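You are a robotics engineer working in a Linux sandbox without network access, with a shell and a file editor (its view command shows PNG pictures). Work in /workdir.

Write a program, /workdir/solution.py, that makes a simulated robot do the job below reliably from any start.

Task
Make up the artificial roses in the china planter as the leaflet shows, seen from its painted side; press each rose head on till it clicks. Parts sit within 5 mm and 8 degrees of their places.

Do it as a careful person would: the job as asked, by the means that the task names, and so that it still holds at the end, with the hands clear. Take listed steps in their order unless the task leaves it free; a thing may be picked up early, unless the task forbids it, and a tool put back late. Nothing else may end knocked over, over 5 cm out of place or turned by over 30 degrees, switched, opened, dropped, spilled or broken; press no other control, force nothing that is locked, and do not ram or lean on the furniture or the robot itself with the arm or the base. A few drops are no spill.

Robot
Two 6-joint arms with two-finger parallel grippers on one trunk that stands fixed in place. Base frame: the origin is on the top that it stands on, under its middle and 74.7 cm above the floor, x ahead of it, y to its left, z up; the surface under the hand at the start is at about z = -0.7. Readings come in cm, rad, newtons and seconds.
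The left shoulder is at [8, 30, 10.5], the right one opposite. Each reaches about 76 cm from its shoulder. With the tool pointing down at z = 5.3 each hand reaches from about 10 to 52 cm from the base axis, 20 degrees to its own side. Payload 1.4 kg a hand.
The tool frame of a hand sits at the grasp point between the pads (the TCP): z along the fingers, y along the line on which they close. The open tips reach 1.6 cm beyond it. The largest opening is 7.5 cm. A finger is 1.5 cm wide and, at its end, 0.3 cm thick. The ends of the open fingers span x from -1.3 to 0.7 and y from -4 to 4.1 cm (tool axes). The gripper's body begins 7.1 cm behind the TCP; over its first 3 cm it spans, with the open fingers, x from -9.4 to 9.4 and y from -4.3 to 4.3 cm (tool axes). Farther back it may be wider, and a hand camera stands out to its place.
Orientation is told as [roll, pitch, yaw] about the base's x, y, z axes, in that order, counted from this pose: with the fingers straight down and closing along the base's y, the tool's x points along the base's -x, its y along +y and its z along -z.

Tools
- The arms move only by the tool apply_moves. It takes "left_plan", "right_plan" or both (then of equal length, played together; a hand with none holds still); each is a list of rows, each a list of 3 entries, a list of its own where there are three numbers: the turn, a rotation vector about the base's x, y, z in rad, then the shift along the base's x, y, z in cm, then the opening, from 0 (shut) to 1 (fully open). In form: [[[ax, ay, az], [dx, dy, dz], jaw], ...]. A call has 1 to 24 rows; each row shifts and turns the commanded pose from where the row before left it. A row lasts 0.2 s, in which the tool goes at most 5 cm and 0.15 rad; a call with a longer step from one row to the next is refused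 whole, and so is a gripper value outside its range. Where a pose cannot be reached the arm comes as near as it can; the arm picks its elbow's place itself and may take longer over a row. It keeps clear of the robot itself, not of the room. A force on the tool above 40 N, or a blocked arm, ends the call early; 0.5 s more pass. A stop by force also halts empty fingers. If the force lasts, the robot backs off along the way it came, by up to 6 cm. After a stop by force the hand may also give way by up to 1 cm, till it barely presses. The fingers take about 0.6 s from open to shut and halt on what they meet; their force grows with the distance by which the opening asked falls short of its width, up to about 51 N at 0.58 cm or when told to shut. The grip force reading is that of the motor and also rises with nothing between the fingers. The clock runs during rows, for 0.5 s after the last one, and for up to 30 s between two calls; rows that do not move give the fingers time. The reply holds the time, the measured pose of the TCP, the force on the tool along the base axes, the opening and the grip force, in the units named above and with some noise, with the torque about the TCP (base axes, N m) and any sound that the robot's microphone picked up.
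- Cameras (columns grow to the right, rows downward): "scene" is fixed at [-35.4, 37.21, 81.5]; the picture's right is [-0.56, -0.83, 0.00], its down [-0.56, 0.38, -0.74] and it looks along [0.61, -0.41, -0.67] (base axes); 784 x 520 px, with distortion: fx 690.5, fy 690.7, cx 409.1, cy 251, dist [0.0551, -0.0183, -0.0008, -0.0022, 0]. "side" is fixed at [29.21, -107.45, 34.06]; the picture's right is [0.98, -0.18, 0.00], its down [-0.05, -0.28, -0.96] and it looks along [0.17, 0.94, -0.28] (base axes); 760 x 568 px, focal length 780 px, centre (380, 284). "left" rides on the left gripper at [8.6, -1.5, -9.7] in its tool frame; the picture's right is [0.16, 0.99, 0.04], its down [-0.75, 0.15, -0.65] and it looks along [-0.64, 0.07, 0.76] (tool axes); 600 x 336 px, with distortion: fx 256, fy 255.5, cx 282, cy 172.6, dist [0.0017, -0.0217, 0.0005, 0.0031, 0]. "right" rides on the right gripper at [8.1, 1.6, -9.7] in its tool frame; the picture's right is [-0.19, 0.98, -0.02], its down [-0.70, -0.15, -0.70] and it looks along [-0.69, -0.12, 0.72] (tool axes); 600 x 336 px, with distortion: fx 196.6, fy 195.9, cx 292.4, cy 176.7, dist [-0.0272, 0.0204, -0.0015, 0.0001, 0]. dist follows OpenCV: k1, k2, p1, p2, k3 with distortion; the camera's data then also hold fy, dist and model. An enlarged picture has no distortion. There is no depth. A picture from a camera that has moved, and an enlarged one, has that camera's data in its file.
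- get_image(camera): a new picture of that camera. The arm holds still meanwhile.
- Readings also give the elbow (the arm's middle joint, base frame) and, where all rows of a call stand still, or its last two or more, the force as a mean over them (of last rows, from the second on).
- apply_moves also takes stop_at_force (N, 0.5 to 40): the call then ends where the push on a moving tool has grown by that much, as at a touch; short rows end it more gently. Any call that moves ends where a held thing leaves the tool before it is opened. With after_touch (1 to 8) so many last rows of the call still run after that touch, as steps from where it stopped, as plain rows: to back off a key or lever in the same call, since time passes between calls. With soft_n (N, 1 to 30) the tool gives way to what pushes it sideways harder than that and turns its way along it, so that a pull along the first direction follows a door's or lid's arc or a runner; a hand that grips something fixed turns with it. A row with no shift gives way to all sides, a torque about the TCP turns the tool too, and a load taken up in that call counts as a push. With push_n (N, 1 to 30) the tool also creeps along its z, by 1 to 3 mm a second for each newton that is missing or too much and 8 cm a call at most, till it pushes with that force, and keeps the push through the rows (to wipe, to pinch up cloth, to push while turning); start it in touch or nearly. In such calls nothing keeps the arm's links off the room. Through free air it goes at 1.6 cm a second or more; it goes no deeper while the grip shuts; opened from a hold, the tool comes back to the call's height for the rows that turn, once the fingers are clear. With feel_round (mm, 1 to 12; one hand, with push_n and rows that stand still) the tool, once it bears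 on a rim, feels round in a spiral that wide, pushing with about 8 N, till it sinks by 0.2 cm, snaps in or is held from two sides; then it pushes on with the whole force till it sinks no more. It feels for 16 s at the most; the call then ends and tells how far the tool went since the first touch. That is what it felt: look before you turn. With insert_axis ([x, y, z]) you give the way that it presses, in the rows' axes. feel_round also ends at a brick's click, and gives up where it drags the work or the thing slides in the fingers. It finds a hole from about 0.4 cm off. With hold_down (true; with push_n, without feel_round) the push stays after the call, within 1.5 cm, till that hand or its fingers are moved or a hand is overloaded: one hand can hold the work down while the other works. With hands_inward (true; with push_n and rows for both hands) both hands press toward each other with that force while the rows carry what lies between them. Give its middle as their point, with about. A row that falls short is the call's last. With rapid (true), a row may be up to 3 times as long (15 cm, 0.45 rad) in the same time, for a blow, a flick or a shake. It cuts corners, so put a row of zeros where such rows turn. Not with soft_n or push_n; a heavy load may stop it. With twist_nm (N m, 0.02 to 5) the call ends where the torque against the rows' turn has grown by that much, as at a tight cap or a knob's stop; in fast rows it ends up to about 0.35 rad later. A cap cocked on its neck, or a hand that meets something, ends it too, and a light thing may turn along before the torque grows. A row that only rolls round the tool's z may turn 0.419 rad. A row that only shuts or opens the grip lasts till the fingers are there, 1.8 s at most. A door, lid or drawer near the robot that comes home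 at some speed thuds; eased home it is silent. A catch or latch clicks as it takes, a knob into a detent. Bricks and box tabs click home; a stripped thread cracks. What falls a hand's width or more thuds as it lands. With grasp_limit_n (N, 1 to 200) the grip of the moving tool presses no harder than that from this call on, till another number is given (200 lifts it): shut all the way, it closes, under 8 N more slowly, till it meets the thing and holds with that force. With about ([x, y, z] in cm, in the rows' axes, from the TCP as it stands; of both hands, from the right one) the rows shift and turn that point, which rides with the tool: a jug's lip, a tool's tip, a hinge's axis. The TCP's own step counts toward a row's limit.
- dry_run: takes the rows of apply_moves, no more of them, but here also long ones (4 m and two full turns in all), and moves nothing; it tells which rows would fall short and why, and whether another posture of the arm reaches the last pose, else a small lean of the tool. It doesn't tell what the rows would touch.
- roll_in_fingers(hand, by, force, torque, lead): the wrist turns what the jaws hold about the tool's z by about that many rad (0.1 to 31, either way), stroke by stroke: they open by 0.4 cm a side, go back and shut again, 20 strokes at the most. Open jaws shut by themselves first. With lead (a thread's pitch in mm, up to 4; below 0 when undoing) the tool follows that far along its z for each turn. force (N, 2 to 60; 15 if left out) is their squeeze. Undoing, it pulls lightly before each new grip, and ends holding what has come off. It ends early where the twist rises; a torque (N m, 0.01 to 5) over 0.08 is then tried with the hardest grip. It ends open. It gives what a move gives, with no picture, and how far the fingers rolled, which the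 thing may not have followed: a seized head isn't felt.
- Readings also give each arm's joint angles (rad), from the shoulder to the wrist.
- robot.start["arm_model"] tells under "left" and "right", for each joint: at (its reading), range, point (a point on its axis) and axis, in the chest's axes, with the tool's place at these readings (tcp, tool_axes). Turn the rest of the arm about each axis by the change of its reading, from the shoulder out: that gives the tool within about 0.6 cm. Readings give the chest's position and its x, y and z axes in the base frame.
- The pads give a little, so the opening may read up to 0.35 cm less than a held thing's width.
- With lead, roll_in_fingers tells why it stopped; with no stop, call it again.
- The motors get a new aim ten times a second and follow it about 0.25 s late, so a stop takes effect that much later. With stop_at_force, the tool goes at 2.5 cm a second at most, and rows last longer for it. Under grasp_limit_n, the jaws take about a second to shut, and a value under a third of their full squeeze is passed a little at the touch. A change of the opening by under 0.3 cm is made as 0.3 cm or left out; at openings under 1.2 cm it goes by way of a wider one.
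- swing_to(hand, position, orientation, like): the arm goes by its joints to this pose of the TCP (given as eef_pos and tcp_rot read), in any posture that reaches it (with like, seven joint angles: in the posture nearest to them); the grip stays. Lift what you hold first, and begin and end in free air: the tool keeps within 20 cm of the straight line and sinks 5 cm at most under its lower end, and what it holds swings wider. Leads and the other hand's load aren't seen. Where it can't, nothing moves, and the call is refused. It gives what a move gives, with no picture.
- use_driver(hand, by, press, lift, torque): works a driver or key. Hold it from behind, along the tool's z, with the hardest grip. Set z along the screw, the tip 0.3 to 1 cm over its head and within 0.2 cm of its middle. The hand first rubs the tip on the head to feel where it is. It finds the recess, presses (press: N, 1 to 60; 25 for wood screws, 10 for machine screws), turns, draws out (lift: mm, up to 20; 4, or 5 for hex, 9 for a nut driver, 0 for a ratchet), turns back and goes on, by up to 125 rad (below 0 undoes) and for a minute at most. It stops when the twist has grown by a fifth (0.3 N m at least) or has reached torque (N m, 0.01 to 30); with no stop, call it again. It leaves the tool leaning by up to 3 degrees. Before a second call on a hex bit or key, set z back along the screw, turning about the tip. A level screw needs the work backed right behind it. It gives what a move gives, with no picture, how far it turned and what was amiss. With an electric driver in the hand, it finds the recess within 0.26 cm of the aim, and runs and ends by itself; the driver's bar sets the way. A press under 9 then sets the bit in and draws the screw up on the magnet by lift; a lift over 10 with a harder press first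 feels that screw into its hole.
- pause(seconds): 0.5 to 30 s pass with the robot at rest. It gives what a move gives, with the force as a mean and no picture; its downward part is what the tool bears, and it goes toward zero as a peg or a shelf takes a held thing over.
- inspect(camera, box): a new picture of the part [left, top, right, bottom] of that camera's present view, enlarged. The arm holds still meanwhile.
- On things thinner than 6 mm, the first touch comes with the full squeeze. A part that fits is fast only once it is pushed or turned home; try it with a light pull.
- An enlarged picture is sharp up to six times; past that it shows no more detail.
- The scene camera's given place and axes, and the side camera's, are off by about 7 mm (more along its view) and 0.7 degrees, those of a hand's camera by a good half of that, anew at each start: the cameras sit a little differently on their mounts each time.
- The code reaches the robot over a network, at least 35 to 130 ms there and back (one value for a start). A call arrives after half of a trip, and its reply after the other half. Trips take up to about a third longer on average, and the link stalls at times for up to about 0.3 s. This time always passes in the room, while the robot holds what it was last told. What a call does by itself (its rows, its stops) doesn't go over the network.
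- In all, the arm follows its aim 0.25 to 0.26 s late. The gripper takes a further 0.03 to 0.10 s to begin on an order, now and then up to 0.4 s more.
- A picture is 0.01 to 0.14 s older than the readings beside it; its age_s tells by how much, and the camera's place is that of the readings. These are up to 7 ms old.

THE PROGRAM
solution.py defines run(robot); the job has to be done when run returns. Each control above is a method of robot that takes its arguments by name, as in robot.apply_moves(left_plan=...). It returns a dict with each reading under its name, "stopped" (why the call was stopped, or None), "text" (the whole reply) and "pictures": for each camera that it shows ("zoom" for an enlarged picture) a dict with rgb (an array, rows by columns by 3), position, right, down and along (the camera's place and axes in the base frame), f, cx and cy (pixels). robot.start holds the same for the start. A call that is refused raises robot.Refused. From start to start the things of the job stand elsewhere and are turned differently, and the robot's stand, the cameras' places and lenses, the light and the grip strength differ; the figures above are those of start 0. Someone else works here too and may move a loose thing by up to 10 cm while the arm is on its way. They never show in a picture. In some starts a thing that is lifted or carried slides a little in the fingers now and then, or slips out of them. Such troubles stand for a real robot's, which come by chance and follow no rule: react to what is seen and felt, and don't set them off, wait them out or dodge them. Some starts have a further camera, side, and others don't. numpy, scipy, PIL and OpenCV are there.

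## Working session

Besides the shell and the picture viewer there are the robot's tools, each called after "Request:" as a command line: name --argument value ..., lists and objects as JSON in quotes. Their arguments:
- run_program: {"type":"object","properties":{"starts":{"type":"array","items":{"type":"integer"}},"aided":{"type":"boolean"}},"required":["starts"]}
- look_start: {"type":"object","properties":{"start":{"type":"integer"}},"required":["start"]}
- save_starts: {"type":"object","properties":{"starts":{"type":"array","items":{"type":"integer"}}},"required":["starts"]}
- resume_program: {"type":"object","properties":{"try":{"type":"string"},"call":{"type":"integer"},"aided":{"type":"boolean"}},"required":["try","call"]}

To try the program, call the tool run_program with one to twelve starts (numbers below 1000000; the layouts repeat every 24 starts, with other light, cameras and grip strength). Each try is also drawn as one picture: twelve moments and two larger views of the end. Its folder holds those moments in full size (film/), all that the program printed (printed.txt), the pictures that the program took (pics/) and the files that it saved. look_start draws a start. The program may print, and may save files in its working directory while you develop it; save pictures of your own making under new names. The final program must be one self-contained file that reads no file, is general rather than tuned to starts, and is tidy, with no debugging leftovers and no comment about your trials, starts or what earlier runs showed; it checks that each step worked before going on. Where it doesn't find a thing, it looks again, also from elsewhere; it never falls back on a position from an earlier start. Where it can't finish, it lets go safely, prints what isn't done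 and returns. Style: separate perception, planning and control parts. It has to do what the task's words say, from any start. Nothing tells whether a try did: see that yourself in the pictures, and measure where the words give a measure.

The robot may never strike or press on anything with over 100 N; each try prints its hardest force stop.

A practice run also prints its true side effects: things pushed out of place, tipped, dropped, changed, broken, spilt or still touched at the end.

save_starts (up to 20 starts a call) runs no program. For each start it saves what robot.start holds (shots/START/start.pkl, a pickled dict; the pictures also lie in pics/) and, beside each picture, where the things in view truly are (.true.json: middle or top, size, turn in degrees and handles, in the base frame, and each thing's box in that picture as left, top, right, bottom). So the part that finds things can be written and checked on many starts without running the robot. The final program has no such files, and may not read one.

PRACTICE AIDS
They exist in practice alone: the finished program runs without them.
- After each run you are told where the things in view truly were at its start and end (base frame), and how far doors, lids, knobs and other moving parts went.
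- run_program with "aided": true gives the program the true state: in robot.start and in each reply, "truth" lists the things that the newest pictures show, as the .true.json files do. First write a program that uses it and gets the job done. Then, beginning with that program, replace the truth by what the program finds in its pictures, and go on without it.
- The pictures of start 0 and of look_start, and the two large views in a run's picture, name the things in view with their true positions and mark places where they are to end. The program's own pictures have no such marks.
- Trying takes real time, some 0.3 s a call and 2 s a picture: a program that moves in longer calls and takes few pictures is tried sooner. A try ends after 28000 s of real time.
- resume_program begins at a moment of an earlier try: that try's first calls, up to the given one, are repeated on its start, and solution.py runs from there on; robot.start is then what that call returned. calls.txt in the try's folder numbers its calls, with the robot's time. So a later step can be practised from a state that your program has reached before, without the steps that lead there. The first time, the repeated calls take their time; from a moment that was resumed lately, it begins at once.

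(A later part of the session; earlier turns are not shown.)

```bash
cd /workdir && cat src/20_view.py src/25_leaflet.py src/30_colour.py
```

```text
# =============================================================================================
# Perception
# =============================================================================================

class View:
    """An undistorted picture, its camera's pose, and the robot's parts that may stand in its way."""

    def __init__(self, picture, camera, hand=None, balls=None, wedges=()):
        self.rgb = np.ascontiguousarray(picture["rgb"])
        self.f, self.centre = picture["f"], np.array([picture["cx"], picture["cy"]]) - 0.5
        self.size = np.array(self.rgb.shape[1::-1])
        self.camera, self.hand, self.balls, self.wedges = camera, hand, balls, wedges

    @property
    def eye(self):
        return self.camera[:3, 3]

    @property
    def matrix(self):
        return np.array([[self.f, 0, self.centre[0]], [0, self.f, self.centre[1]], [0, 0, 1]])

    def project(self, points):
        local = (points - self.eye) @ self.camera[:3, :3]
        return np.clip(self.f * local[..., :2] / np.maximum(local[..., 2:], 1e-6) + self.centre, -9999, 9999)

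    def rays(self, pixels):
        return unit(np.c_[(pixels - self.centre) / self.f, np.ones(len(pixels))]) @ self.camera[:3, :3].T

    def frames(self, pixels, border=0):
        return ((pixels >= border) & (pixels <= self.size - 1 - border)).all(-1)

    def shows(self, points, border=0, wedges=()):
        shown = self.frames(self.project(points), border)
        rays = points[shown] - self.eye
        shown[shown] = first_hit(self.eye, unit(rays), self.balls, [*self.wedges, *wedges]) > length(rays) - 0.12
        return shown

    def pixels_per_cm(self, point):
        return self.f / max((point - self.eye) @ self.camera[:3, 2], 1.0)

    def free_range(self, balls, wedges):
        """For each pixel, the distance at which a ball or a wedge blocks the view."""
        columns, rows = np.arange(1.5, self.size[0] + 1.5, 4), np.arange(1.5, self.size[1] + 1.5, 4)
        reach = first_hit(self.eye, self.rays(grid(rows, columns)[:, ::-1]), balls, wedges)
        coarse = np.minimum(reach, 999).reshape(len(rows), len(columns)).astype(np.float32)
        return cv2.resize(coarse, None, fx=4, fy=4, interpolation=cv2.INTER_NEAREST)[:self.size[1], :self.size[0]]

    def cut(self, points, margin, detail):
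        """The part of the picture round some points, with at most detail pixels a cm; None if it is outside."""
        scale, pixels = self.pixels_per_cm(points.mean(0)), self.project(points)
        low = np.clip(pixels.min(0) - margin * scale, 0, self.size).astype(int)
        high = np.clip(pixels.max(0) + margin * scale, 0, self.size).astype(int)
        factor = min(1.0, detail / scale)
        if ((high - low) * factor).min() < 8:
            return None
        rgb = cv2.resize(self.rgb[low[1]:high[1], low[0]:high[0]], None, fx=factor, fy=factor,
                         interpolation=cv2.INTER_AREA)
        cx, cy = (self.centre + 0.5 - low) * factor
        return View(dict(rgb=rgb, f=self.f * factor, cx=cx, cy=cy), self.camera, self.hand, self.balls, self.wedges)


def sample(image, pixels):
    """Values of an image between its pixels, for a 2-D array of places."""
    return cv2.remap(image, pixels.astype(np.float32), None, cv2.INTER_LINEAR, borderMode=cv2.BORDER_REPLICATE)


def blur(image, sigma):
    return cv2.GaussianBlur(image.astype(np.float32), (0, 0), sigma)


def peak_offset(before, peak, after):
    return np.clip(0.5 * (before - after) / np.minimum(before - 2 * peak + after, -1e-9), -1, 1)


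# ---- The leaflet: sheet coordinates run from its top left corner, x to the right and y down ----

SHEET = np.array([43.7, 31.2])
SHEET_LEAN = math.radians(29.7)
SHEET_POINTS = grid(np.linspace(2, 41.7, 4), np.linspace(2, 29.2, 3), [0])
SHEET_INK = ((1.6, 0.7, 23.0, 2.65, 0.5), (1.6, 6.5, 14.3, 10.6, 0.35), (16.7, 5.9, 27.0, 9.2, 0.8),
             (32.4, 9.2, 39.2, 10.2, 0.35), (4.2, 18.2, 11.5, 19.2, 0.35), (6.2, 14.9, 9.8, 16.8, 0.3),
             (18.0, 18.1, 25.6, 19.1, 0.35), (32.4, 18.4, 39.2, 19.4, 0.35), (6.5, 24.6, 9.3, 26.5, 0.75),
             (17.6, 26.6, 26.1, 27.9, 0.8), (17.3, 27.9, 26.5, 29.7, 0.35), (18.2, 22.7, 25.7, 26.6, 0.3),
             (29.7, 25.1, 42.0, 28.0, 0.65), (29.1, 21.6, 37.5, 22.5, 0.4), (1.2, 3.4, 1.8, 4.8, 0.5),
             (15.2, 3.4, 16.0, 4.8, 0.6), (29.1, 3.4, 29.9, 4.8, 0.6), (1.1, 12.6, 2.0, 14.0, 0.6),
             (15.2, 12.6, 16.0, 14.0, 0.6), (29.1, 12.6, 29.9, 14.0, 0.6), (1.1, 21.7, 1.9, 23.1, 0.5),
             (24.1, 12.6, 28.6, 13.8, 0.4), (38.1, 12.6, 42.5, 13.8, 0.4), (26.9, 3.8, 28.7, 4.4, 0.8))
SHEET_ROSES = grid(np.linspace(31.05, 40.6, 5), [26.55], [0])       # "from above", left to right
SHEET_DETAIL = 12                                                     # pixels a cm of a flattened sheet


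def sheet_pose(centre, facing):
    """Pose of a sheet that is read by someone who looks toward the bearing facing."""
    R = rot_z(facing) @ rot_y(SHEET_LEAN) @ np.array([[0, 0, 1], [-1, 0, 0], [0, -1, 0]])
    return pose(R, centre - R @ np.r_[SHEET / 2, 0])


def sheet_to_picture(view, sheet):
    return view.matrix @ (inverse(view.camera) @ sheet)[:3][:, [0, 1, 3]]


def sheet_raster(detail, margin=0.0):
    """Takes the pixels of a flattened sheet to sheet coordinates."""
    return np.array([[1 / detail, 0, -margin], [0, 1 / detail, -margin], [0, 0, 1]])


def flatten(image, homography, detail, margin=0.0):
    size = tuple(int(v) for v in (SHEET + 2 * margin) * detail)
    return cv2.warpPerspective(image, homography @ sheet_raster(detail, margin), size,
                               flags=cv2.WARP_INVERSE_MAP | cv2.INTER_LINEAR, borderMode=cv2.BORDER_REPLICATE)


def print_pattern(grey, fine, coarse):
    level = np.log(grey.astype(np.float32) + 40)
    return blur(level, fine) - blur(level, coarse)


def sheet_layout(detail):
    """A rough drawing of where the leaflet has ink."""
    drawing = np.full(((SHEET * 12).astype(int))[::-1], 200, np.float32)
    for left, top, right, bottom, ink in SHEET_INK:
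        drawing[round(top * 12):round(bottom * 12), round(left * 12):round(right * 12)] = 200 * (1 - ink)
    return flatten(blur(drawing, 5 / detail), np.diag([12.0, 12.0, 1.0]), detail)


def search_sheet(view, sheets, margin):
    """Slides the leaflet's layout over each of some planes. Gives the best score and its homography."""
    detail, grey = 2.5, blur(view.rgb.mean(2), max(0.5, view.f / 330))
    layout, best = print_pattern(sheet_layout(detail), 1, 5)[2:-2, 2:-2], (0.0, None)
    for sheet in sheets:
        homography = sheet_to_picture(view, sheet)
        flat = print_pattern(flatten(grey, homography, detail, margin), 1, 5)
        _, score, _, place = cv2.minMaxLoc(cv2.matchTemplate(flat, layout, cv2.TM_CCOEFF_NORMED))
        shift = (np.array(place) - 2) / detail - margin
        if score > best[0]:
            best = score, homography @ np.array([[1, 0, shift[0]], [0, 1, shift[1]], [0, 0, 1]])
    return best


def align_sheet(view, homography, model):
    """Bends a homography till the picture matches a model of the sheet, drawn at 4 pixels a cm."""
    grey, margin = blur(view.rgb.mean(2), max(0.5, view.f / 500)), 4.0
    for fine in (3.0, 1.2):
        flat = print_pattern(flatten(grey, homography, 4, margin), fine, 8)
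        warp = np.float32([[1, 0, 4 * margin + 3], [0, 1, 4 * margin + 3], [0, 0, 1]])
        try:
            score, warp = cv2.findTransformECC(print_pattern(model, fine, 8)[3:-3, 3:-3], flat, warp,
                                               cv2.MOTION_HOMOGRAPHY, (3, 40, 1e-4), None, 1)
        except cv2.error:
            return 0.0, homography
        homography = homography @ sheet_raster(4, margin) @ warp @ np.linalg.inv(sheet_raster(4, -0.75))
    return score, homography


def match_sheet(view, homography, reference):
    """Pairs of sheet coordinates and pixels, from patches of a flattened reference picture."""
    half, slack = 11, 5
    wanted = print_pattern(reference, 1.0, 5)
    corners = cv2.goodFeaturesToTrack(blur(reference, 1.3), 150, 0.03, 15, blockSize=9)[:, 0].astype(int)
    corners = corners[((corners >= half + slack) & (corners < np.array(wanted.shape[::-1]) - half - slack)).all(1)]
    for _ in range(2):
        flat, pairs = print_pattern(flatten(view.rgb.mean(2), homography, SHEET_DETAIL), 1.0, 5), []
        for x, y in corners:
            wide = half + slack
            score = cv2.matchTemplate(flat[y - wide:y + wide + 1, x - wide:x + wide + 1],
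                                      wanted[y - half:y + half + 1, x - half:x + half + 1], cv2.TM_CCOEFF_NORMED)
            j, i = np.unravel_index(score.argmax(), score.shape)
            if score[j, i] > 0.88 and min(i, j) > 0 and max(i, j) < 2 * slack:
                pairs.append([[x, y], [x + i - slack + peak_offset(*score[j, i - 1:i + 2]),
                                       y + j - slack + peak_offset(*score[j - 1:j + 2, i])]])
        if len(pairs) < 20:
            return None
        places, found = np.swapaxes(np.array(pairs, float) / SHEET_DETAIL, 0, 1)
        pixels = cv2.perspectiveTransform(found[None], homography)[0]
        homography, agree = cv2.findHomography(places, pixels, cv2.RANSAC, 0.8)
        if homography is None or agree.sum() < 18:
            return None
    return places[agree[:, 0] > 0], pixels[agree[:, 0] > 0]


def sheet_in_camera(view, places, pixels):
    """The sheet's pose in the camera's frame, and what is left of the pixels' errors."""
    points = np.c_[places, np.zeros(len(places))]
    _, turn, shift = cv2.solvePnP(points, np.ascontiguousarray(pixels), view.matrix, None)
    errors = cv2.projectPoints(points, turn, shift, view.matrix, None)[0][:, 0] - pixels
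    return pose(rot_exp(turn.ravel()), shift.ravel()), errors.ravel()


def sheet_from_homography(view, homography):
    places = np.ascontiguousarray(SHEET_POINTS[:, :2])
    return view.camera @ sheet_in_camera(view, places, cv2.perspectiveTransform(places[None], homography)[0])[0]


def true_sheet_poses(sightings):
    """Poses of the sheet in each camera, once the reference picture's own skew is taken out."""
    def solved(skew):
        warp = np.array([[1 + skew[0], skew[1], 0], [skew[1], 1 - skew[0], 0], [skew[2] / 50, skew[3] / 50, 1]])
        return [sheet_in_camera(view, cv2.perspectiveTransform(places[None] - SHEET / 2, warp)[0] + SHEET / 2, pixels)
                for view, places, pixels in sightings]

    skew = gauss_newton(lambda x: np.concatenate([errors for _, errors in solved(x)]), 4, step=1e-3)
    return [seen for seen, _ in solved(skew)]


def gauss_newton(residuals, count, rounds=3, step=1e-5):
    x = np.zeros(count)
    for _ in range(rounds):
        now = residuals(x)
        slopes = np.array([(residuals(x + step * d) - now) / step for d in np.eye(count)]).T
        x = x - np.linalg.lstsq(slopes, now, rcond=None)[0]
    return x


REST_POSTURE = np.array([0.0, 0.44, 1.31, 1.39, 0.0, 0.0])
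ARM_ERRORS = np.r_[[0.008] * 3, 0.06, 0.03, 0.03, [0.007] * 3, 0.35, 0.35, 0.7, [0.3] * 3, 0.001, [0.003] * 6]


class Calibration:
    """How an arm differs from its readings: joint offsets, camera mount, foot, base play and joint gains."""

    def __init__(self, hand, given_mount, errors=0 * ARM_ERRORS, level=np.eye(4)):
        motors, wrist = MOTORS[hand], np.r_[0, 0, 0, errors[3:6]]
        shift = (motors.forward(REST_POSTURE) - motors.forward(REST_POSTURE + wrist))[:3, 3]
        self.chain = Chain(level @ shifted(motors.base, shift + errors[12:15]), errors[:6])
        self.mount = given_mount @ small_pose(errors[6:12])
        self.backlash, self.gains = np.abs(JOINT_PLAY + np.r_[errors[15], np.zeros(5)]), errors[16:]

    def bias(self, q):
        return self.chain.offsets + self.gains * (q - REST_POSTURE)


def calibrate(postures, seen, mounts, sheet):
    """Fits each arm's errors and the sheet's pose and size, and levels the frame by the sheet's lean.

    postures holds (hand, motor angles with sag, play) and seen the sheet's pose in that hand's camera.
    """
    spread = np.r_[[0.1] * 3, [8.0] * 3, 0.1, ARM_ERRORS, ARM_ERRORS]
    hands, angles, play = (np.array(column) for column in zip(*postures))
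    middle = np.r_[SHEET / 2, 0]

    def unpack(x, level=np.eye(4)):
        return {hand: Calibration(hand, mounts[hand], own, level) for hand, own in zip(SIDE, x[7:].reshape(2, -1))}

    def errors(x):
        measured, rows = np.array(seen), np.zeros((len(seen), 6))
        measured[:, :3, 3] *= 1 + x[6]
        for hand, arm in unpack(x).items():
            own = hands == hand
            cameras = arm.chain.forward(angles[own] + arm.bias(angles[own]) - arm.backlash * play[own]) @ arm.mount
            miss = inverse(sheet @ small_pose(x[:6])) @ cameras @ measured[own]
            rows[own] = np.c_[rot_log(miss[:, :3, :3]) / 0.002, (apply(miss, middle) - middle) / 0.08]
        return rows

    weights = np.ones((len(seen), 1))
    for _ in range(3):
        x = gauss_newton(lambda x: np.r_[(weights * errors(x)).ravel(), x / spread], len(spread))
        misfit = np.sqrt((errors(x) ** 2).mean(1, keepdims=True))
        weights = 1 / np.maximum(misfit / 1.6, 1) ** 2
    note("misfit", np.sort(misfit.ravel())[[len(misfit) // 2, -2, -1]], len(misfit), x[7:13] * 1000, x[29:35] * 1000)
    sheet = sheet @ small_pose(x[:6])
    level = pose(rot_between(sheet[:3, 2], sheet_pose(np.zeros(3), bearing(sheet[:3, 2]))[:3, 2]))
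    return unpack(x, level), level @ sheet, 1 + x[6]


def leaflet_solid(sheet, size, margin):
    """The leaflet with its stand."""
    half = SHEET / 2 * size
    return sheet @ pose(position=(*half, 9)), (*half, 9), margin


def wall_solid(sheet, parts):
    """What lies behind the leaflet and behind every part is no room for the arms."""
    back = unit(sheet[:3, 2] * [1, 1, 0])
    depth = max([sheet[:3, 3] @ back + 6] + [(part.extent() @ back).max() + 5 for part in parts])
    return pose(rot_z(bearing(back)), back * (depth + 20)), (20, 200, 200), 0.0


# ---- Colours ----

def ramp(value, low, high):
    return np.clip((value - low) / (high - low), 0, 1)


def tones(rgb, white):
    """Log ratios of red and of blue to green, and log brightness, all against the white of paper."""
    level = np.log(rgb.astype(np.float32) / np.float32(white) + 0.02)
    return np.stack([level[..., 0] - level[..., 1], level[..., 2] - level[..., 1], level.max(-1)], -1)


def paper_white(flat):
    return np.median(flat.reshape(-1, 3), axis=0)


PRINTED_TONES = np.array([[0.78, 0.1], [0.44, 0.15], [0.25, -0.6], [-0.44, 0.17], [0.03, -0.06]])


def read_colours(flats):
    """The roses' colours from left to right, as flattened pictures of the leaflet show them."""
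    tone = np.mean([blur(tones(flat, paper_white(flat)), 0.3 * SHEET_DETAIL) for flat in flats], axis=0)
    readings = []
    for dx, dy, stretch in grid(np.linspace(-1, 1, 11), np.linspace(-0.8, 0.8, 9), [-0.05, 0, 0.05]):
        places = (SHEET_ROSES + stretch * (SHEET_ROSES - SHEET_ROSES[2]))[:, :2] + [dx, dy]
        costs = cdist(sample(tone, places[None] * SHEET_DETAIL)[0, :, :2], PRINTED_TONES)
        pairs = linear_sum_assignment(costs ** 2)
        readings.append((costs[pairs].mean(), [ROSE_COLOURS[k] for k in pairs[1]]))
    misfit, colours = min(readings)
    note("colours", misfit, colours)
    if misfit > 0.3:
        raise Trouble("the colours on the leaflet could not be read")
    return colours


class Palette:
    """Tells the kit's colours from those of this table in this light."""

    BINS = np.array([60, 80, 28])

    def __init__(self, whites, views):
        self.whites, seen = whites, []
        cells = grid(np.arange(8, 58, 0.7), np.arange(-62, 42, 0.7), [0.5])
        for view in views:
            pixels = view.project(cells[view.shows(cells)])
            if len(pixels):
                seen.append(tones(sample(view.rgb, pixels[None])[0], whites[view.hand]))
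        seen = np.vstack(seen)
        self.table = np.median(seen[seen[:, 0] > 0.1, :2], axis=0)
        share = np.bincount(self.bins(seen), minlength=self.BINS.prod()).reshape(self.BINS) / len(seen)
        self.rare = np.float32(1 / (1 + (ndimage.gaussian_filter(share, 0.6) / 1.5e-4) ** 2)).ravel()

    def bins(self, tone):
        index = np.clip((tone + [1.0, 3.0, 3.5]) / [0.05, 0.05, 0.15], 0, self.BINS - 1).astype(int)
        return index @ [self.BINS[1] * self.BINS[2], self.BINS[2], 1]

    def mask(self, view, colour):
        """How surely each pixel has the colour, from 0 to 1. Red and pink count as one."""
        tone = tones(blur(view.rgb, 0.7), self.whites[view.hand])
        red, blue, light = np.moveaxis(tone, -1, 0)
        if colour == "green":
            return ramp(-red, 0.02, 0.13) * ramp(-blue, 0.03, 0.17)
        if colour == "blue":
            return ramp(-red, 0.15, 0.35) * ramp(blue, -0.1, 0.1)
        if colour == "paint":
            return ramp(blue - red, 0.2, 0.5)
        if colour == "redness":
            return ramp(red, 0.0, 3.0)
        if colour == "yellow":
            hue = ramp(-blue, 0.5, 0.75) * ramp(red, 0.0, 0.12) * ramp(-blue - 1.2 * red, 0.0, 0.2)
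            return hue * self.rare[self.bins(tone)]
        if colour in ("red", "pink"):
            return ramp(red, 0.25, 0.42) * ramp(blue + red, 0.1, 0.35) * self.rare[self.bins(tone)]
        if colour == "table":
            return ramp(-length(tone[..., :2] - self.table), -0.3, -0.15)
        warmth = np.float32(tone[..., :2] @ self.table / (self.table @ self.table))
        pale = ramp(-np.hypot(red - 0.04, blue + 0.05), -0.27, -0.17) * ramp(-warmth, -0.68, -0.45)
        return pale * (ramp(light, -2.1, -1.6) if colour == "white" else ramp(light, -1.3, -0.8))
```

```bash
cd /workdir && cat src/32_fit.py src/34_survey.py
```

```text
# ---- Fitting the parts' shapes to pictures ----

def doubt(shift, height=None, tilt=0.0, turn=0.0, scale=0.0):
    """How far a part may be from where it is believed to be: turns about x, y, z, shifts, and scale."""
    return np.array([tilt, tilt, turn, shift, shift, shift if height is None else height, scale]) + 1e-4


def displace(part, change, pivot):
    part.pose = turned(part.pose, rot_exp(change[:3]), pivot)
    part.pose = shifted(part.pose, change[3:6] + change[6] * (part.foot - pivot))
    part.scale *= 1 + change[6]


def near_sight(wedges, eye, part, margin):
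    """Those wedges that may stand between the eye and a part."""
    line = np.linspace(part.middle, eye, 30)
    reach = length(part.extent() - part.middle).max() + margin + 1.5
    return [planes for planes in wedges if (line @ planes[:, :3].T - planes[:, 3]).max(1).min() < reach]


class Patch:
    """The piece of one view that shows one part, with its edges and colours worked out."""

    def __init__(self, view, part, palette, wedges):
        self.view, self.part, self.wedges = view, part, wedges
        self.detail = view.pixels_per_cm(part.middle)
        level = blur(np.log(view.rgb.astype(np.float32) + 14), 1.1)
        self.slope = [cv2.Sobel(level, cv2.CV_32F, *order, scale=0.125) for order in ((1, 0), (0, 1))]
        xx, yy, xy = ((self.slope[i] * self.slope[j]).sum(2) for i, j in ((0, 0), (1, 1), (0, 1)))
        strongest = cv2.dilate(xx + yy, np.ones((5, 5), np.uint8)) + 0.022 ** 2
        masks = [palette.mask(view, colour) for colour in part.shape.clouds]
        self.maps = np.dstack([(xx - yy) / strongest, 2 * xy / strongest, masks[0], masks[-1]])

    def edges(self):
        """The part's edge points that this view should show, and their normals in the picture."""
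        part, view = self.part, self.view
        points, tangents = part.shape.edges(apply(inverse(part.pose), view.eye) / part.scale)
        points, ahead = part.at(points), part.at(points + 0.01 * tangents)
        shown = view.shows(points, 3, self.wedges + part.wedges())
        return points[shown], unit(view.project(ahead[shown]) - view.project(points[shown]))[:, ::-1] * [1, -1]

    def outline(self, corners, width):
        """Pairs of points just inside and just outside the outline of one of the part's pieces."""
        view, corners = self.view, self.part.at(corners)
        loop = corners[cv2.convexHull(np.float32(view.project(corners)), returnPoints=False)[:, 0]]
        loop = np.vstack([loop, loop[0]])
        steps = np.diff(loop, axis=0)
        along = np.r_[0, np.cumsum(length(steps))]
        marks = np.linspace(0, along[-1], 2 + int(along[-1] / (1.5 * self.part.shape.spacing)))[:-1]
        side = np.clip(np.searchsorted(along, marks, "right") - 1, 0, len(steps) - 1)
        points = loop[side] + unit(steps)[side] * (marks - along[side])[:, None]
        out = width * unit(np.cross(steps[side], points - view.eye))
        free = np.isinf(first_hit(view.eye, unit(points + out - view.eye), None, self.part.wedges()))
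        free &= view.shows(points, 0, self.wedges) & view.shows(points + out, 0, self.wedges)
        return (points - 0.6 * out)[free], (points + 0.6 * out)[free]

    def clouds(self):
        clouds = [self.part.at(cloud) for cloud in self.part.shape.clouds.values()]
        return [cloud[self.view.shows(cloud, 0, self.wedges + self.part.wedges())] for cloud in clouds]

    def probes(self, width):
        """Points and their weights on the maps; a part that is where it is thought to be scores high."""
        points, normals = self.edges()
        twice, gain = 2 * bearing(normals), math.hypot(1, width * self.detail) / (len(points) + 12)
        probes = [np.c_[points, gain * np.cos(twice), gain * np.sin(twice), np.zeros((len(points), 2))]]
        colours, regions = list(self.part.shape.clouds), [(cloud, k, 0.3) for k, cloud in enumerate(self.clouds())]
        for colour, corners in self.part.shape.pieces:
            inside, outside = self.outline(corners, width + 0.12)
            regions += [(inside, colours.index(colour), 1.0), (outside, colours.index(colour), -1.0)]
        total = 10 + sum(len(points) * max(weight, 0) for points, _, weight in regions)
        for points, channel, weight in regions:
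            probes.append(np.c_[points, np.tile(np.eye(4)[2 + channel] * 2 * weight / total, (len(points), 1))])
        probes = np.float32(np.vstack(probes))
        return probes[:, :3], probes[:, 3:]

    def cover(self):
        """How much of the part should show here, and how much of that has its colour."""
        cloud = self.clouds()[-1]
        if not len(cloud):
            return 0.0, 0.0
        cloud = cloud + 0.2 * (self.part.middle - cloud) * (self.part.kind == "rose")
        count = len(list(self.part.shape.clouds.values())[-1]) / 2
        return len(cloud) / count, sample(self.maps[..., 3], self.view.project(cloud)[None]).sum() / count

    def edge_strength(self, pixels, normals, offsets):
        """How sharply the colour changes across the model's edges, at some offsets from them."""
        places = pixels[:, None] + offsets[:, None] * normals[:, None]
        dx, dy = (sample(slope, places) for slope in self.slope)
        nx, ny = normals.T[:, :, None, None]
        return np.maximum(length(dx * nx + dy * ny) - 1.5 * length(dy * nx - dx * ny), 0)

    def match(self, shift, window):
        """Finds the part's edges in the picture, all moved alike by up to window cm from shift pixels.

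        Gives the model's points, their normals, where each was found, and how well.
        """
        points, normals = self.edges()
        if len(points) < 5:
            return np.zeros((0, 3)), np.zeros((0, 2)), np.zeros((0, 2)), np.zeros(0)
        pixels = self.view.project(points) + shift
        slack, window = max(1.2, (0.03 + 0.08 * self.part.shape.spacing) * self.detail), window * self.detail
        half = int(1.5 * window + 3 * slack) + 2
        offsets = np.arange(-half, half + 1)
        strength = self.edge_strength(pixels, normals, offsets)
        peaks = (strength >= ndimage.maximum_filter1d(strength, 3)) * strength ** 2 / (strength ** 2 + 0.018 ** 2)
        smooth = ndimage.gaussian_filter1d(peaks, 0.7 * slack)
        moves = grid(*[np.linspace(-window, window, 2 * int(window) + 3)] * 2)
        rows = np.arange(len(points))
        votes = smooth[rows, np.rint(moves @ normals.T).astype(int) + half].sum(1)
        expected = normals @ moves[np.argmax(votes * np.exp(-0.25 * (length(moves) / window) ** 2))]
        worth = peaks * np.exp(-0.5 * ((offsets - expected[:, None]) / (1.5 * slack)) ** 2)
        best = (worth * strength ** 0.3)[:, 1:-1].argmax(1) + 1
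        found = offsets[best] + peak_offset(*(strength[rows, best + step] for step in (-1, 0, 1)))
        return points, normals, pixels + found[:, None] * normals, worth[rows, best]


def patches(part, views, palette, wedges, margin, detail):
    cuts = [view.cut(part.extent(), margin + 2.2, detail) for view in views]
    return [cut and Patch(cut, part, palette, near_sight(wedges, cut.eye, part, margin)) for cut in cuts]


def search_pose(part, seen, spread, pivot=None):
    """Moves a part, within spread, to where the patches bear it out best. Gives the score."""
    pivot = part.middle if pivot is None else pivot
    size = length(part.extent() - pivot).max()
    reach = max(spread[3:6].max(), 0.7 * size * spread[:3].max())
    total, root, score = np.zeros(7), np.diag(spread), 0.0
    for stage, width in enumerate([w for w in (0.7, 0.35, 0.2) if w < 0.6 * reach] + [0.12, 0.1]):
        tests = [(patch.view, blur(patch.maps, width * patch.detail), *patch.probes(width)) for patch in seen]
        mean = np.zeros(7)
        for count in (300 if stage else 1200, 250, 200):
            tries = mean + RANDOM.normal(size=(count, 7)) @ root.T
            turns = rot_exp(tries[:, :3]) * (1 + tries[:, 6, None, None])
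            scores = -0.012 * (((total + tries) / spread) ** 2).sum(1)
            for view, maps, points, weights in tests:
                if len(points):
                    moved = apply(pose(turns, pivot + tries[:, 3:6]), points - pivot)
                    scores += sample(maps, view.project(moved)).reshape(count, -1) @ weights.ravel() / len(tests)
            best = tries[np.argsort(-scores)[:20]]
            mean, score = np.average(best, 0, np.linspace(1, 0, 20) ** 2), scores.max()
            root = np.linalg.cholesky(1.3 * np.cov(best.T) + np.diag(0.04 * spread) ** 2)
        displace(part, mean, pivot)
        total, pivot = total + mean, pivot + mean[3:6]
    return score


def fit_edges(parts, seen, spreads, pivot=None, drift=0.15):
    """Fits parts to their edges. seen holds each part's patches; each view may be off by drift cm as a whole.

    Gives the share of each part's edges found in each view, and the covariance of all parts' changes.
    """
    count = len(seen[0])
    pivots = [part.middle if pivot is None else pivot for part in parts]
    prior = np.r_[np.concatenate(spreads), np.full(2 * count, drift)] ** -2.0
    total, first = np.zeros(len(prior)), 7 * len(parts)
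    for window in (0.22, 0.08, 0.03):
        rows, misses, weights, noise, owners = [], [], [], [], []
        for (i, j), patch in np.ndenumerate(np.array(seen, object)):
            if patch is None:
                continue
            view, drifts = patch.view, slice(first + 2 * j, first + 2 * j + 2)
            detail = view.pixels_per_cm(pivots[0])
            points, normals, found, worth = patch.match(total[drifts] * detail, window)
            local = apply(inverse(view.camera), points)
            pull = np.c_[normals, -(normals * local[:, :2]).sum(1) / local[:, 2]] * view.f / local[:, 2:]
            pull, lever = pull @ view.camera[:3, :3].T / detail, points - pivots[i]
            rows.append(np.zeros((len(points), len(prior))))
            rows[-1][:, 7 * i:7 * i + 7] = np.c_[np.cross(lever, pull), pull, (lever * pull).sum(1)]
            rows[-1][:, drifts] = normals
            misses.append((((found - view.project(points)) / detail - total[drifts]) * normals).sum(1))
            weights.append(worth)
            noise += [0.02 + 0.06 * parts[i].shape.spacing + 0.4 / detail] * len(points)
            owners += [i * count + j] * len(points)
        if not owners:
            return np.zeros((len(parts), count)), np.diag(1 / prior)
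        rows, misses, weights, noise = np.vstack(rows), np.concatenate(misses), np.concatenate(weights), np.array(noise)
        step = np.zeros(len(prior))
        for tolerance in (8, 3, 1.5, 1, 1):
            trust = weights / (1 + ((misses - rows @ step) / (tolerance * noise)) ** 2) / (1.5 * noise) ** 2
            normal = rows.T * trust @ rows + np.diag(prior)
            step = np.linalg.solve(normal, rows.T * trust @ misses - prior * total)
        for i, part in enumerate(parts):
            displace(part, step[7 * i:7 * i + 7], pivots[i])
            pivots[i] = pivots[i] + step[7 * i + 3:7 * i + 6]
        total += step
    agree = (weights > 0.25) & (np.abs(misses - rows @ step) < 1.5 * noise)
    found, sought = (np.bincount(owners, values, len(parts) * count) for values in (agree, None))
    return (found / (sought + 3)).reshape(len(parts), count), np.linalg.inv(normal)


def place_part(part, views, palette, wedges, spread, guesses=None):
    """Fits a part to views, from the best of some guesses at its pose. Gives the worst view's share of its colour."""
    coarse, fine = (8, 16) if part.kind in ("planter", "block") else (12, 35)
    seen = [patch for patch in patches(part, views, palette, wedges, 2 * spread[3], coarse) if patch]
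    results, scale = [], part.scale
    for k, guess in enumerate([part.pose] if guesses is None else guesses):
        part.pose, part.scale = guess, scale
        score = search_pose(part, seen, np.maximum(spread, doubt(0, 0, 0.2, 0.2)) if k else spread)
        results.append((score - 0.05 * (k > 0), part.pose, part.scale))
    _, part.pose, part.scale = max(results, key=lambda result: result[0])
    seen = patches(part, views, palette, wedges, 0.3, fine)
    if seen and part.kind != "rose":
        support = fit_edges([part], [seen], [np.minimum(spread, doubt(0.3, 0.3, 0.06, 0.06, 0.02))])[0][0]
    else: support = []
    note("  place", part.name, np.array([r[0] for r in results]), support, colour_share(seen), part.foot, part.axis[:2])
    return colour_share(seen)


def colour_share(seen):
    """How much of a part has its colour, in the worst of the patches that should show it."""
    covers = [patch.cover() for patch in seen if patch]
    most = max([shown for shown, _ in covers], default=0.0)
    return min([found / shown for shown, found in covers if shown > max(0.4 * most, 0.05)], default=0.0)


def resting_poses(part, floor):
    """The part's pose, and then the other ways in which it might lie there."""
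    poses = [part.pose]
    for rest in REST_POSES[part.kind] if part.kind != "stem" else []:
        R = rot_z(bearing(part.pose[:3, 0])) @ rest
        if angle_between(R[:, 2], part.axis) > 0.3:
            foot = part.middle - R[:, 2] * part.scale * part.shape.bulk[0]
            poses.append(pose(R, np.r_[foot[:2], floor - part.scale * (part.shape.corners @ R[2]).min()]))
    return poses


# ---- Finding the parts on the table ----

MAP_STEP = 0.3


def within(region, points, margin=0.0):
    """Whether points lie, seen from above, inside the hull of a region's points."""
    sides = ConvexHull(region[:, :2]).equations
    return (points[..., :2] @ sides[:, :2].T + sides[:, 2]).max(-1) < -margin


def footprint_template(pieces):
    """Weights that add up a map over the footprint of some convex pieces, less a ring round them."""
    half = int((max(length(corners[:, :2]).max() for corners in pieces) + 3) / MAP_STEP)
    inside = np.zeros((2 * half + 1,) * 2, np.uint8)
    for corners in pieces:
        cv2.fillConvexPoly(inside, cv2.convexHull(np.int32(np.rint(corners[:, 1::-1] / MAP_STEP + half))), 1)
    away = ndimage.distance_transform_edt(1 - inside) * MAP_STEP
    around = (away > 0.7) & (away < 2.2)
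    return np.float32(inside / inside.sum() - around / around.sum())


class Survey:
    """Views of the table from several sides, and where they agree on a colour."""

    def __init__(self, views, palette, region):
        self.views, self.palette, self.masks, self.wedges = views, palette, {}, []
        self.ranges = [view.free_range(view.balls, view.wedges) for view in views]
        axes = [np.arange(values.min() - 6, values.max() + 6, MAP_STEP) for values in region.T[:2]]
        self.cells, self.region = grid(*axes, [0]).reshape(len(axes[0]), -1, 3), region

    def keep_to_table(self, floor):
        """Narrows the region to the table that the robot stands on."""
        wood = ndimage.binary_opening(self.evidence("table", self.cells + floor * UP) > 0.3, iterations=3)
        labels = ndimage.label(wood)[0]
        self.region = self.cells[labels == np.bincount(labels[wood], minlength=1).argmax()][::7]

    def hide(self, parts):
        """Leaves known parts, and what lies behind them, out of account."""
        wedges = [solid_wedge(part.solid(), max(part.solid()[2] + 0.1, 0.5)) for part in parts]
        self.ranges = [np.minimum(free, view.free_range(None, wedges)) for free, view in zip(self.ranges, self.views)]
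        self.wedges += wedges

    def votes(self, colour, points, slack=1):
        """For a 2-D array of points: how many views see the colour within slack pixels, and how many could."""
        if colour not in self.masks:
            self.masks[colour] = [np.float32(self.palette.mask(view, colour)) for view in self.views]
        votes, voters = np.zeros((2,) + points.shape[:2], np.float32)
        for view, free, mask in zip(self.views, self.ranges, self.masks[colour]):
            pixels = view.project(points)
            shown = view.frames(pixels, 1) & (sample(free, pixels) > length(points - view.eye))
            votes, voters = votes + shown * sample(cv2.dilate(mask, np.ones((slack, slack))), pixels), voters + shown
        return votes, voters

    def evidence(self, colour, points, slack=1):
        votes, voters = self.votes(colour, points, slack)
        return np.maximum(votes - 0.6, 0) / np.maximum(voters - 0.4, 1.2)

    def places(self, evidence, pieces, turns, floor, count):
        """The poses on the table at which a footprint fits a map best, with their scores."""
        turns = [rot_z(yaw) for yaw in np.linspace(0, math.pi, turns, endpoint=False)]
        scores = np.array([cv2.filter2D(evidence, -1, footprint_template([corners @ R.T for corners in pieces]))
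                           for R in turns])
        best, found = np.where(within(self.region, self.cells), scores.max(0), -1), []
        for _ in range(count):
            i, j = np.unravel_index(best.argmax(), best.shape)
            found.append((best[i, j], pose(turns[scores[:, i, j].argmax()], self.cells[i, j] + floor * UP)))
            best[length(self.cells - self.cells[i, j]) < 3.5] = -1
        return found

    def best_views(self, part):
        worth = [view.shows(part.extent(), 0, self.wedges).mean() ** 2 * view.pixels_per_cm(part.middle)
                 for view in self.views]
        return [self.views[k] for k in np.argsort(worth)[:-7:-1] if worth[k] > 0]

    def find(self, name, floor, scale, spread, rest=np.eye(3)):
        """The likeliest part of that name on the table, and how well the views bear it out."""
        shape = SHAPES[name]
        pieces = [corners @ rest.T for _, corners in shape.pieces]
        low, high = np.sort(shape.corners @ rest[2])[[0, -1]]
        thin = name in STEM_HEIGHT
        evidence = self.evidence(shape.pieces[-1][0], self.cells + UP * (floor + 0.75 * (high - low)), 5 if thin else 1)
        places = self.places(evidence ** 2, pieces, 1 if "rose" in name else 45, floor - low, 3)
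        found = []
        for worth, place in places:
            part = Part(name, place @ pose(rest), scale)
            if worth > 0.6 * places[0][0] or not found:
                seen = [patch for patch in patches(part, self.best_views(part), self.palette, self.wedges, 2, 9) if patch]
                found.append((worth + 0.5 * search_pose(part, seen, spread), part))
        note(name, [round(float(w), 2) for w, _ in places], [round(float(w), 2) for w, _ in found])
        return max(found, key=lambda item: item[0])

    def find_stems(self, floor, scale):
        """The rack's pose, the five stems in it, and how well the views bear them out."""
        evidence = np.prod([self.evidence("green", self.cells + UP * (floor + z), 5) for z in (5.5, 8.5)], axis=0)
        worth, rack = self.places(evidence, [ring(0.45, 0, 8, scale * x) for x in RACK_HOLES], 72, floor, 1)[0]
        stems, costs = [], []
        for x in RACK_HOLES:
            stem = Part("short stem", rack @ pose(position=(scale * x, 0, RACK_FLOOR)), scale)
            seen = patches(stem, self.best_views(stem), self.palette, [solid_wedge(rack_solid(rack, scale))], 1, 12)
            search_pose(stem, [patch for patch in seen if patch], doubt(0.3, 0.01, 0.04))
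            heights = np.array([STEM_HEIGHT[name] for name in STEM_ROW])[:, None] + np.linspace(-3, 3, 12)
            green = self.evidence("green", stem.at(heights.reshape(-1, 1) * UP).reshape(5, -1, 3), 9)
            stems.append(stem), costs.append(green[:, 7:].mean(1) - green[:, :5].mean(1))
        names = [STEM_ROW[k] for k in linear_sum_assignment(costs)[1]]
        note("stems", worth, np.array(costs)[:, :3].round(1).tolist())
        return rack, [Part(name, stem.pose, scale) for name, stem in zip(names, stems)], worth

    def find_kit(self, floor):
        """Every part of the kit and the rack's pose, with the names of those that were not seen clearly."""
        self.keep_to_table(floor)
        found = [self.find(name, floor, 1.0, doubt(1.0, 0.6, 0.005, 0.05, 0.04)) for name in KIT[:2]]
        for _, part in found:
            fit_edges([part], [patches(part, self.best_views(part), self.palette, [], 0.5, 16)],
                      [doubt(0.4, 0.4, 0.005, 0.02, 0.02)])
        floor, scale = np.mean([(part.foot[2], part.scale) for _, part in found], axis=0)
        self.hide([part for _, part in found])
        rack, stems, worth = self.find_stems(floor, scale)
        found += [(2.5 * worth, stem) for stem in stems]
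        self.hide(stems)
        redness = []
        for name in KIT[7:]:
            found.append(self.find(name, floor, scale, doubt(0.6, 0.5, 0.02, 0.06)))
            part = found[-1][1]
            if name in ("red rose", "pink rose"):
                votes, voters = self.votes("redness", part.at(ring(0.7, 2.4, 24))[None])
                redness.append((votes.sum() / (voters.sum() + 1e-6), part))
            self.hide([part])
        note("redness", [value for value, _ in redness])
        (first, red), (second, pink) = redness
        if first < second:
            red.pose, pink.pose = pink.pose, red.pose
        return [part for _, part in found], rack, [part.name for worth, part in found if worth < 0.6]


def rack_solid(rack, scale):
    return shifted(rack, UP * scale * RACK[2] / 2), scale * RACK / 2, 0.0
```

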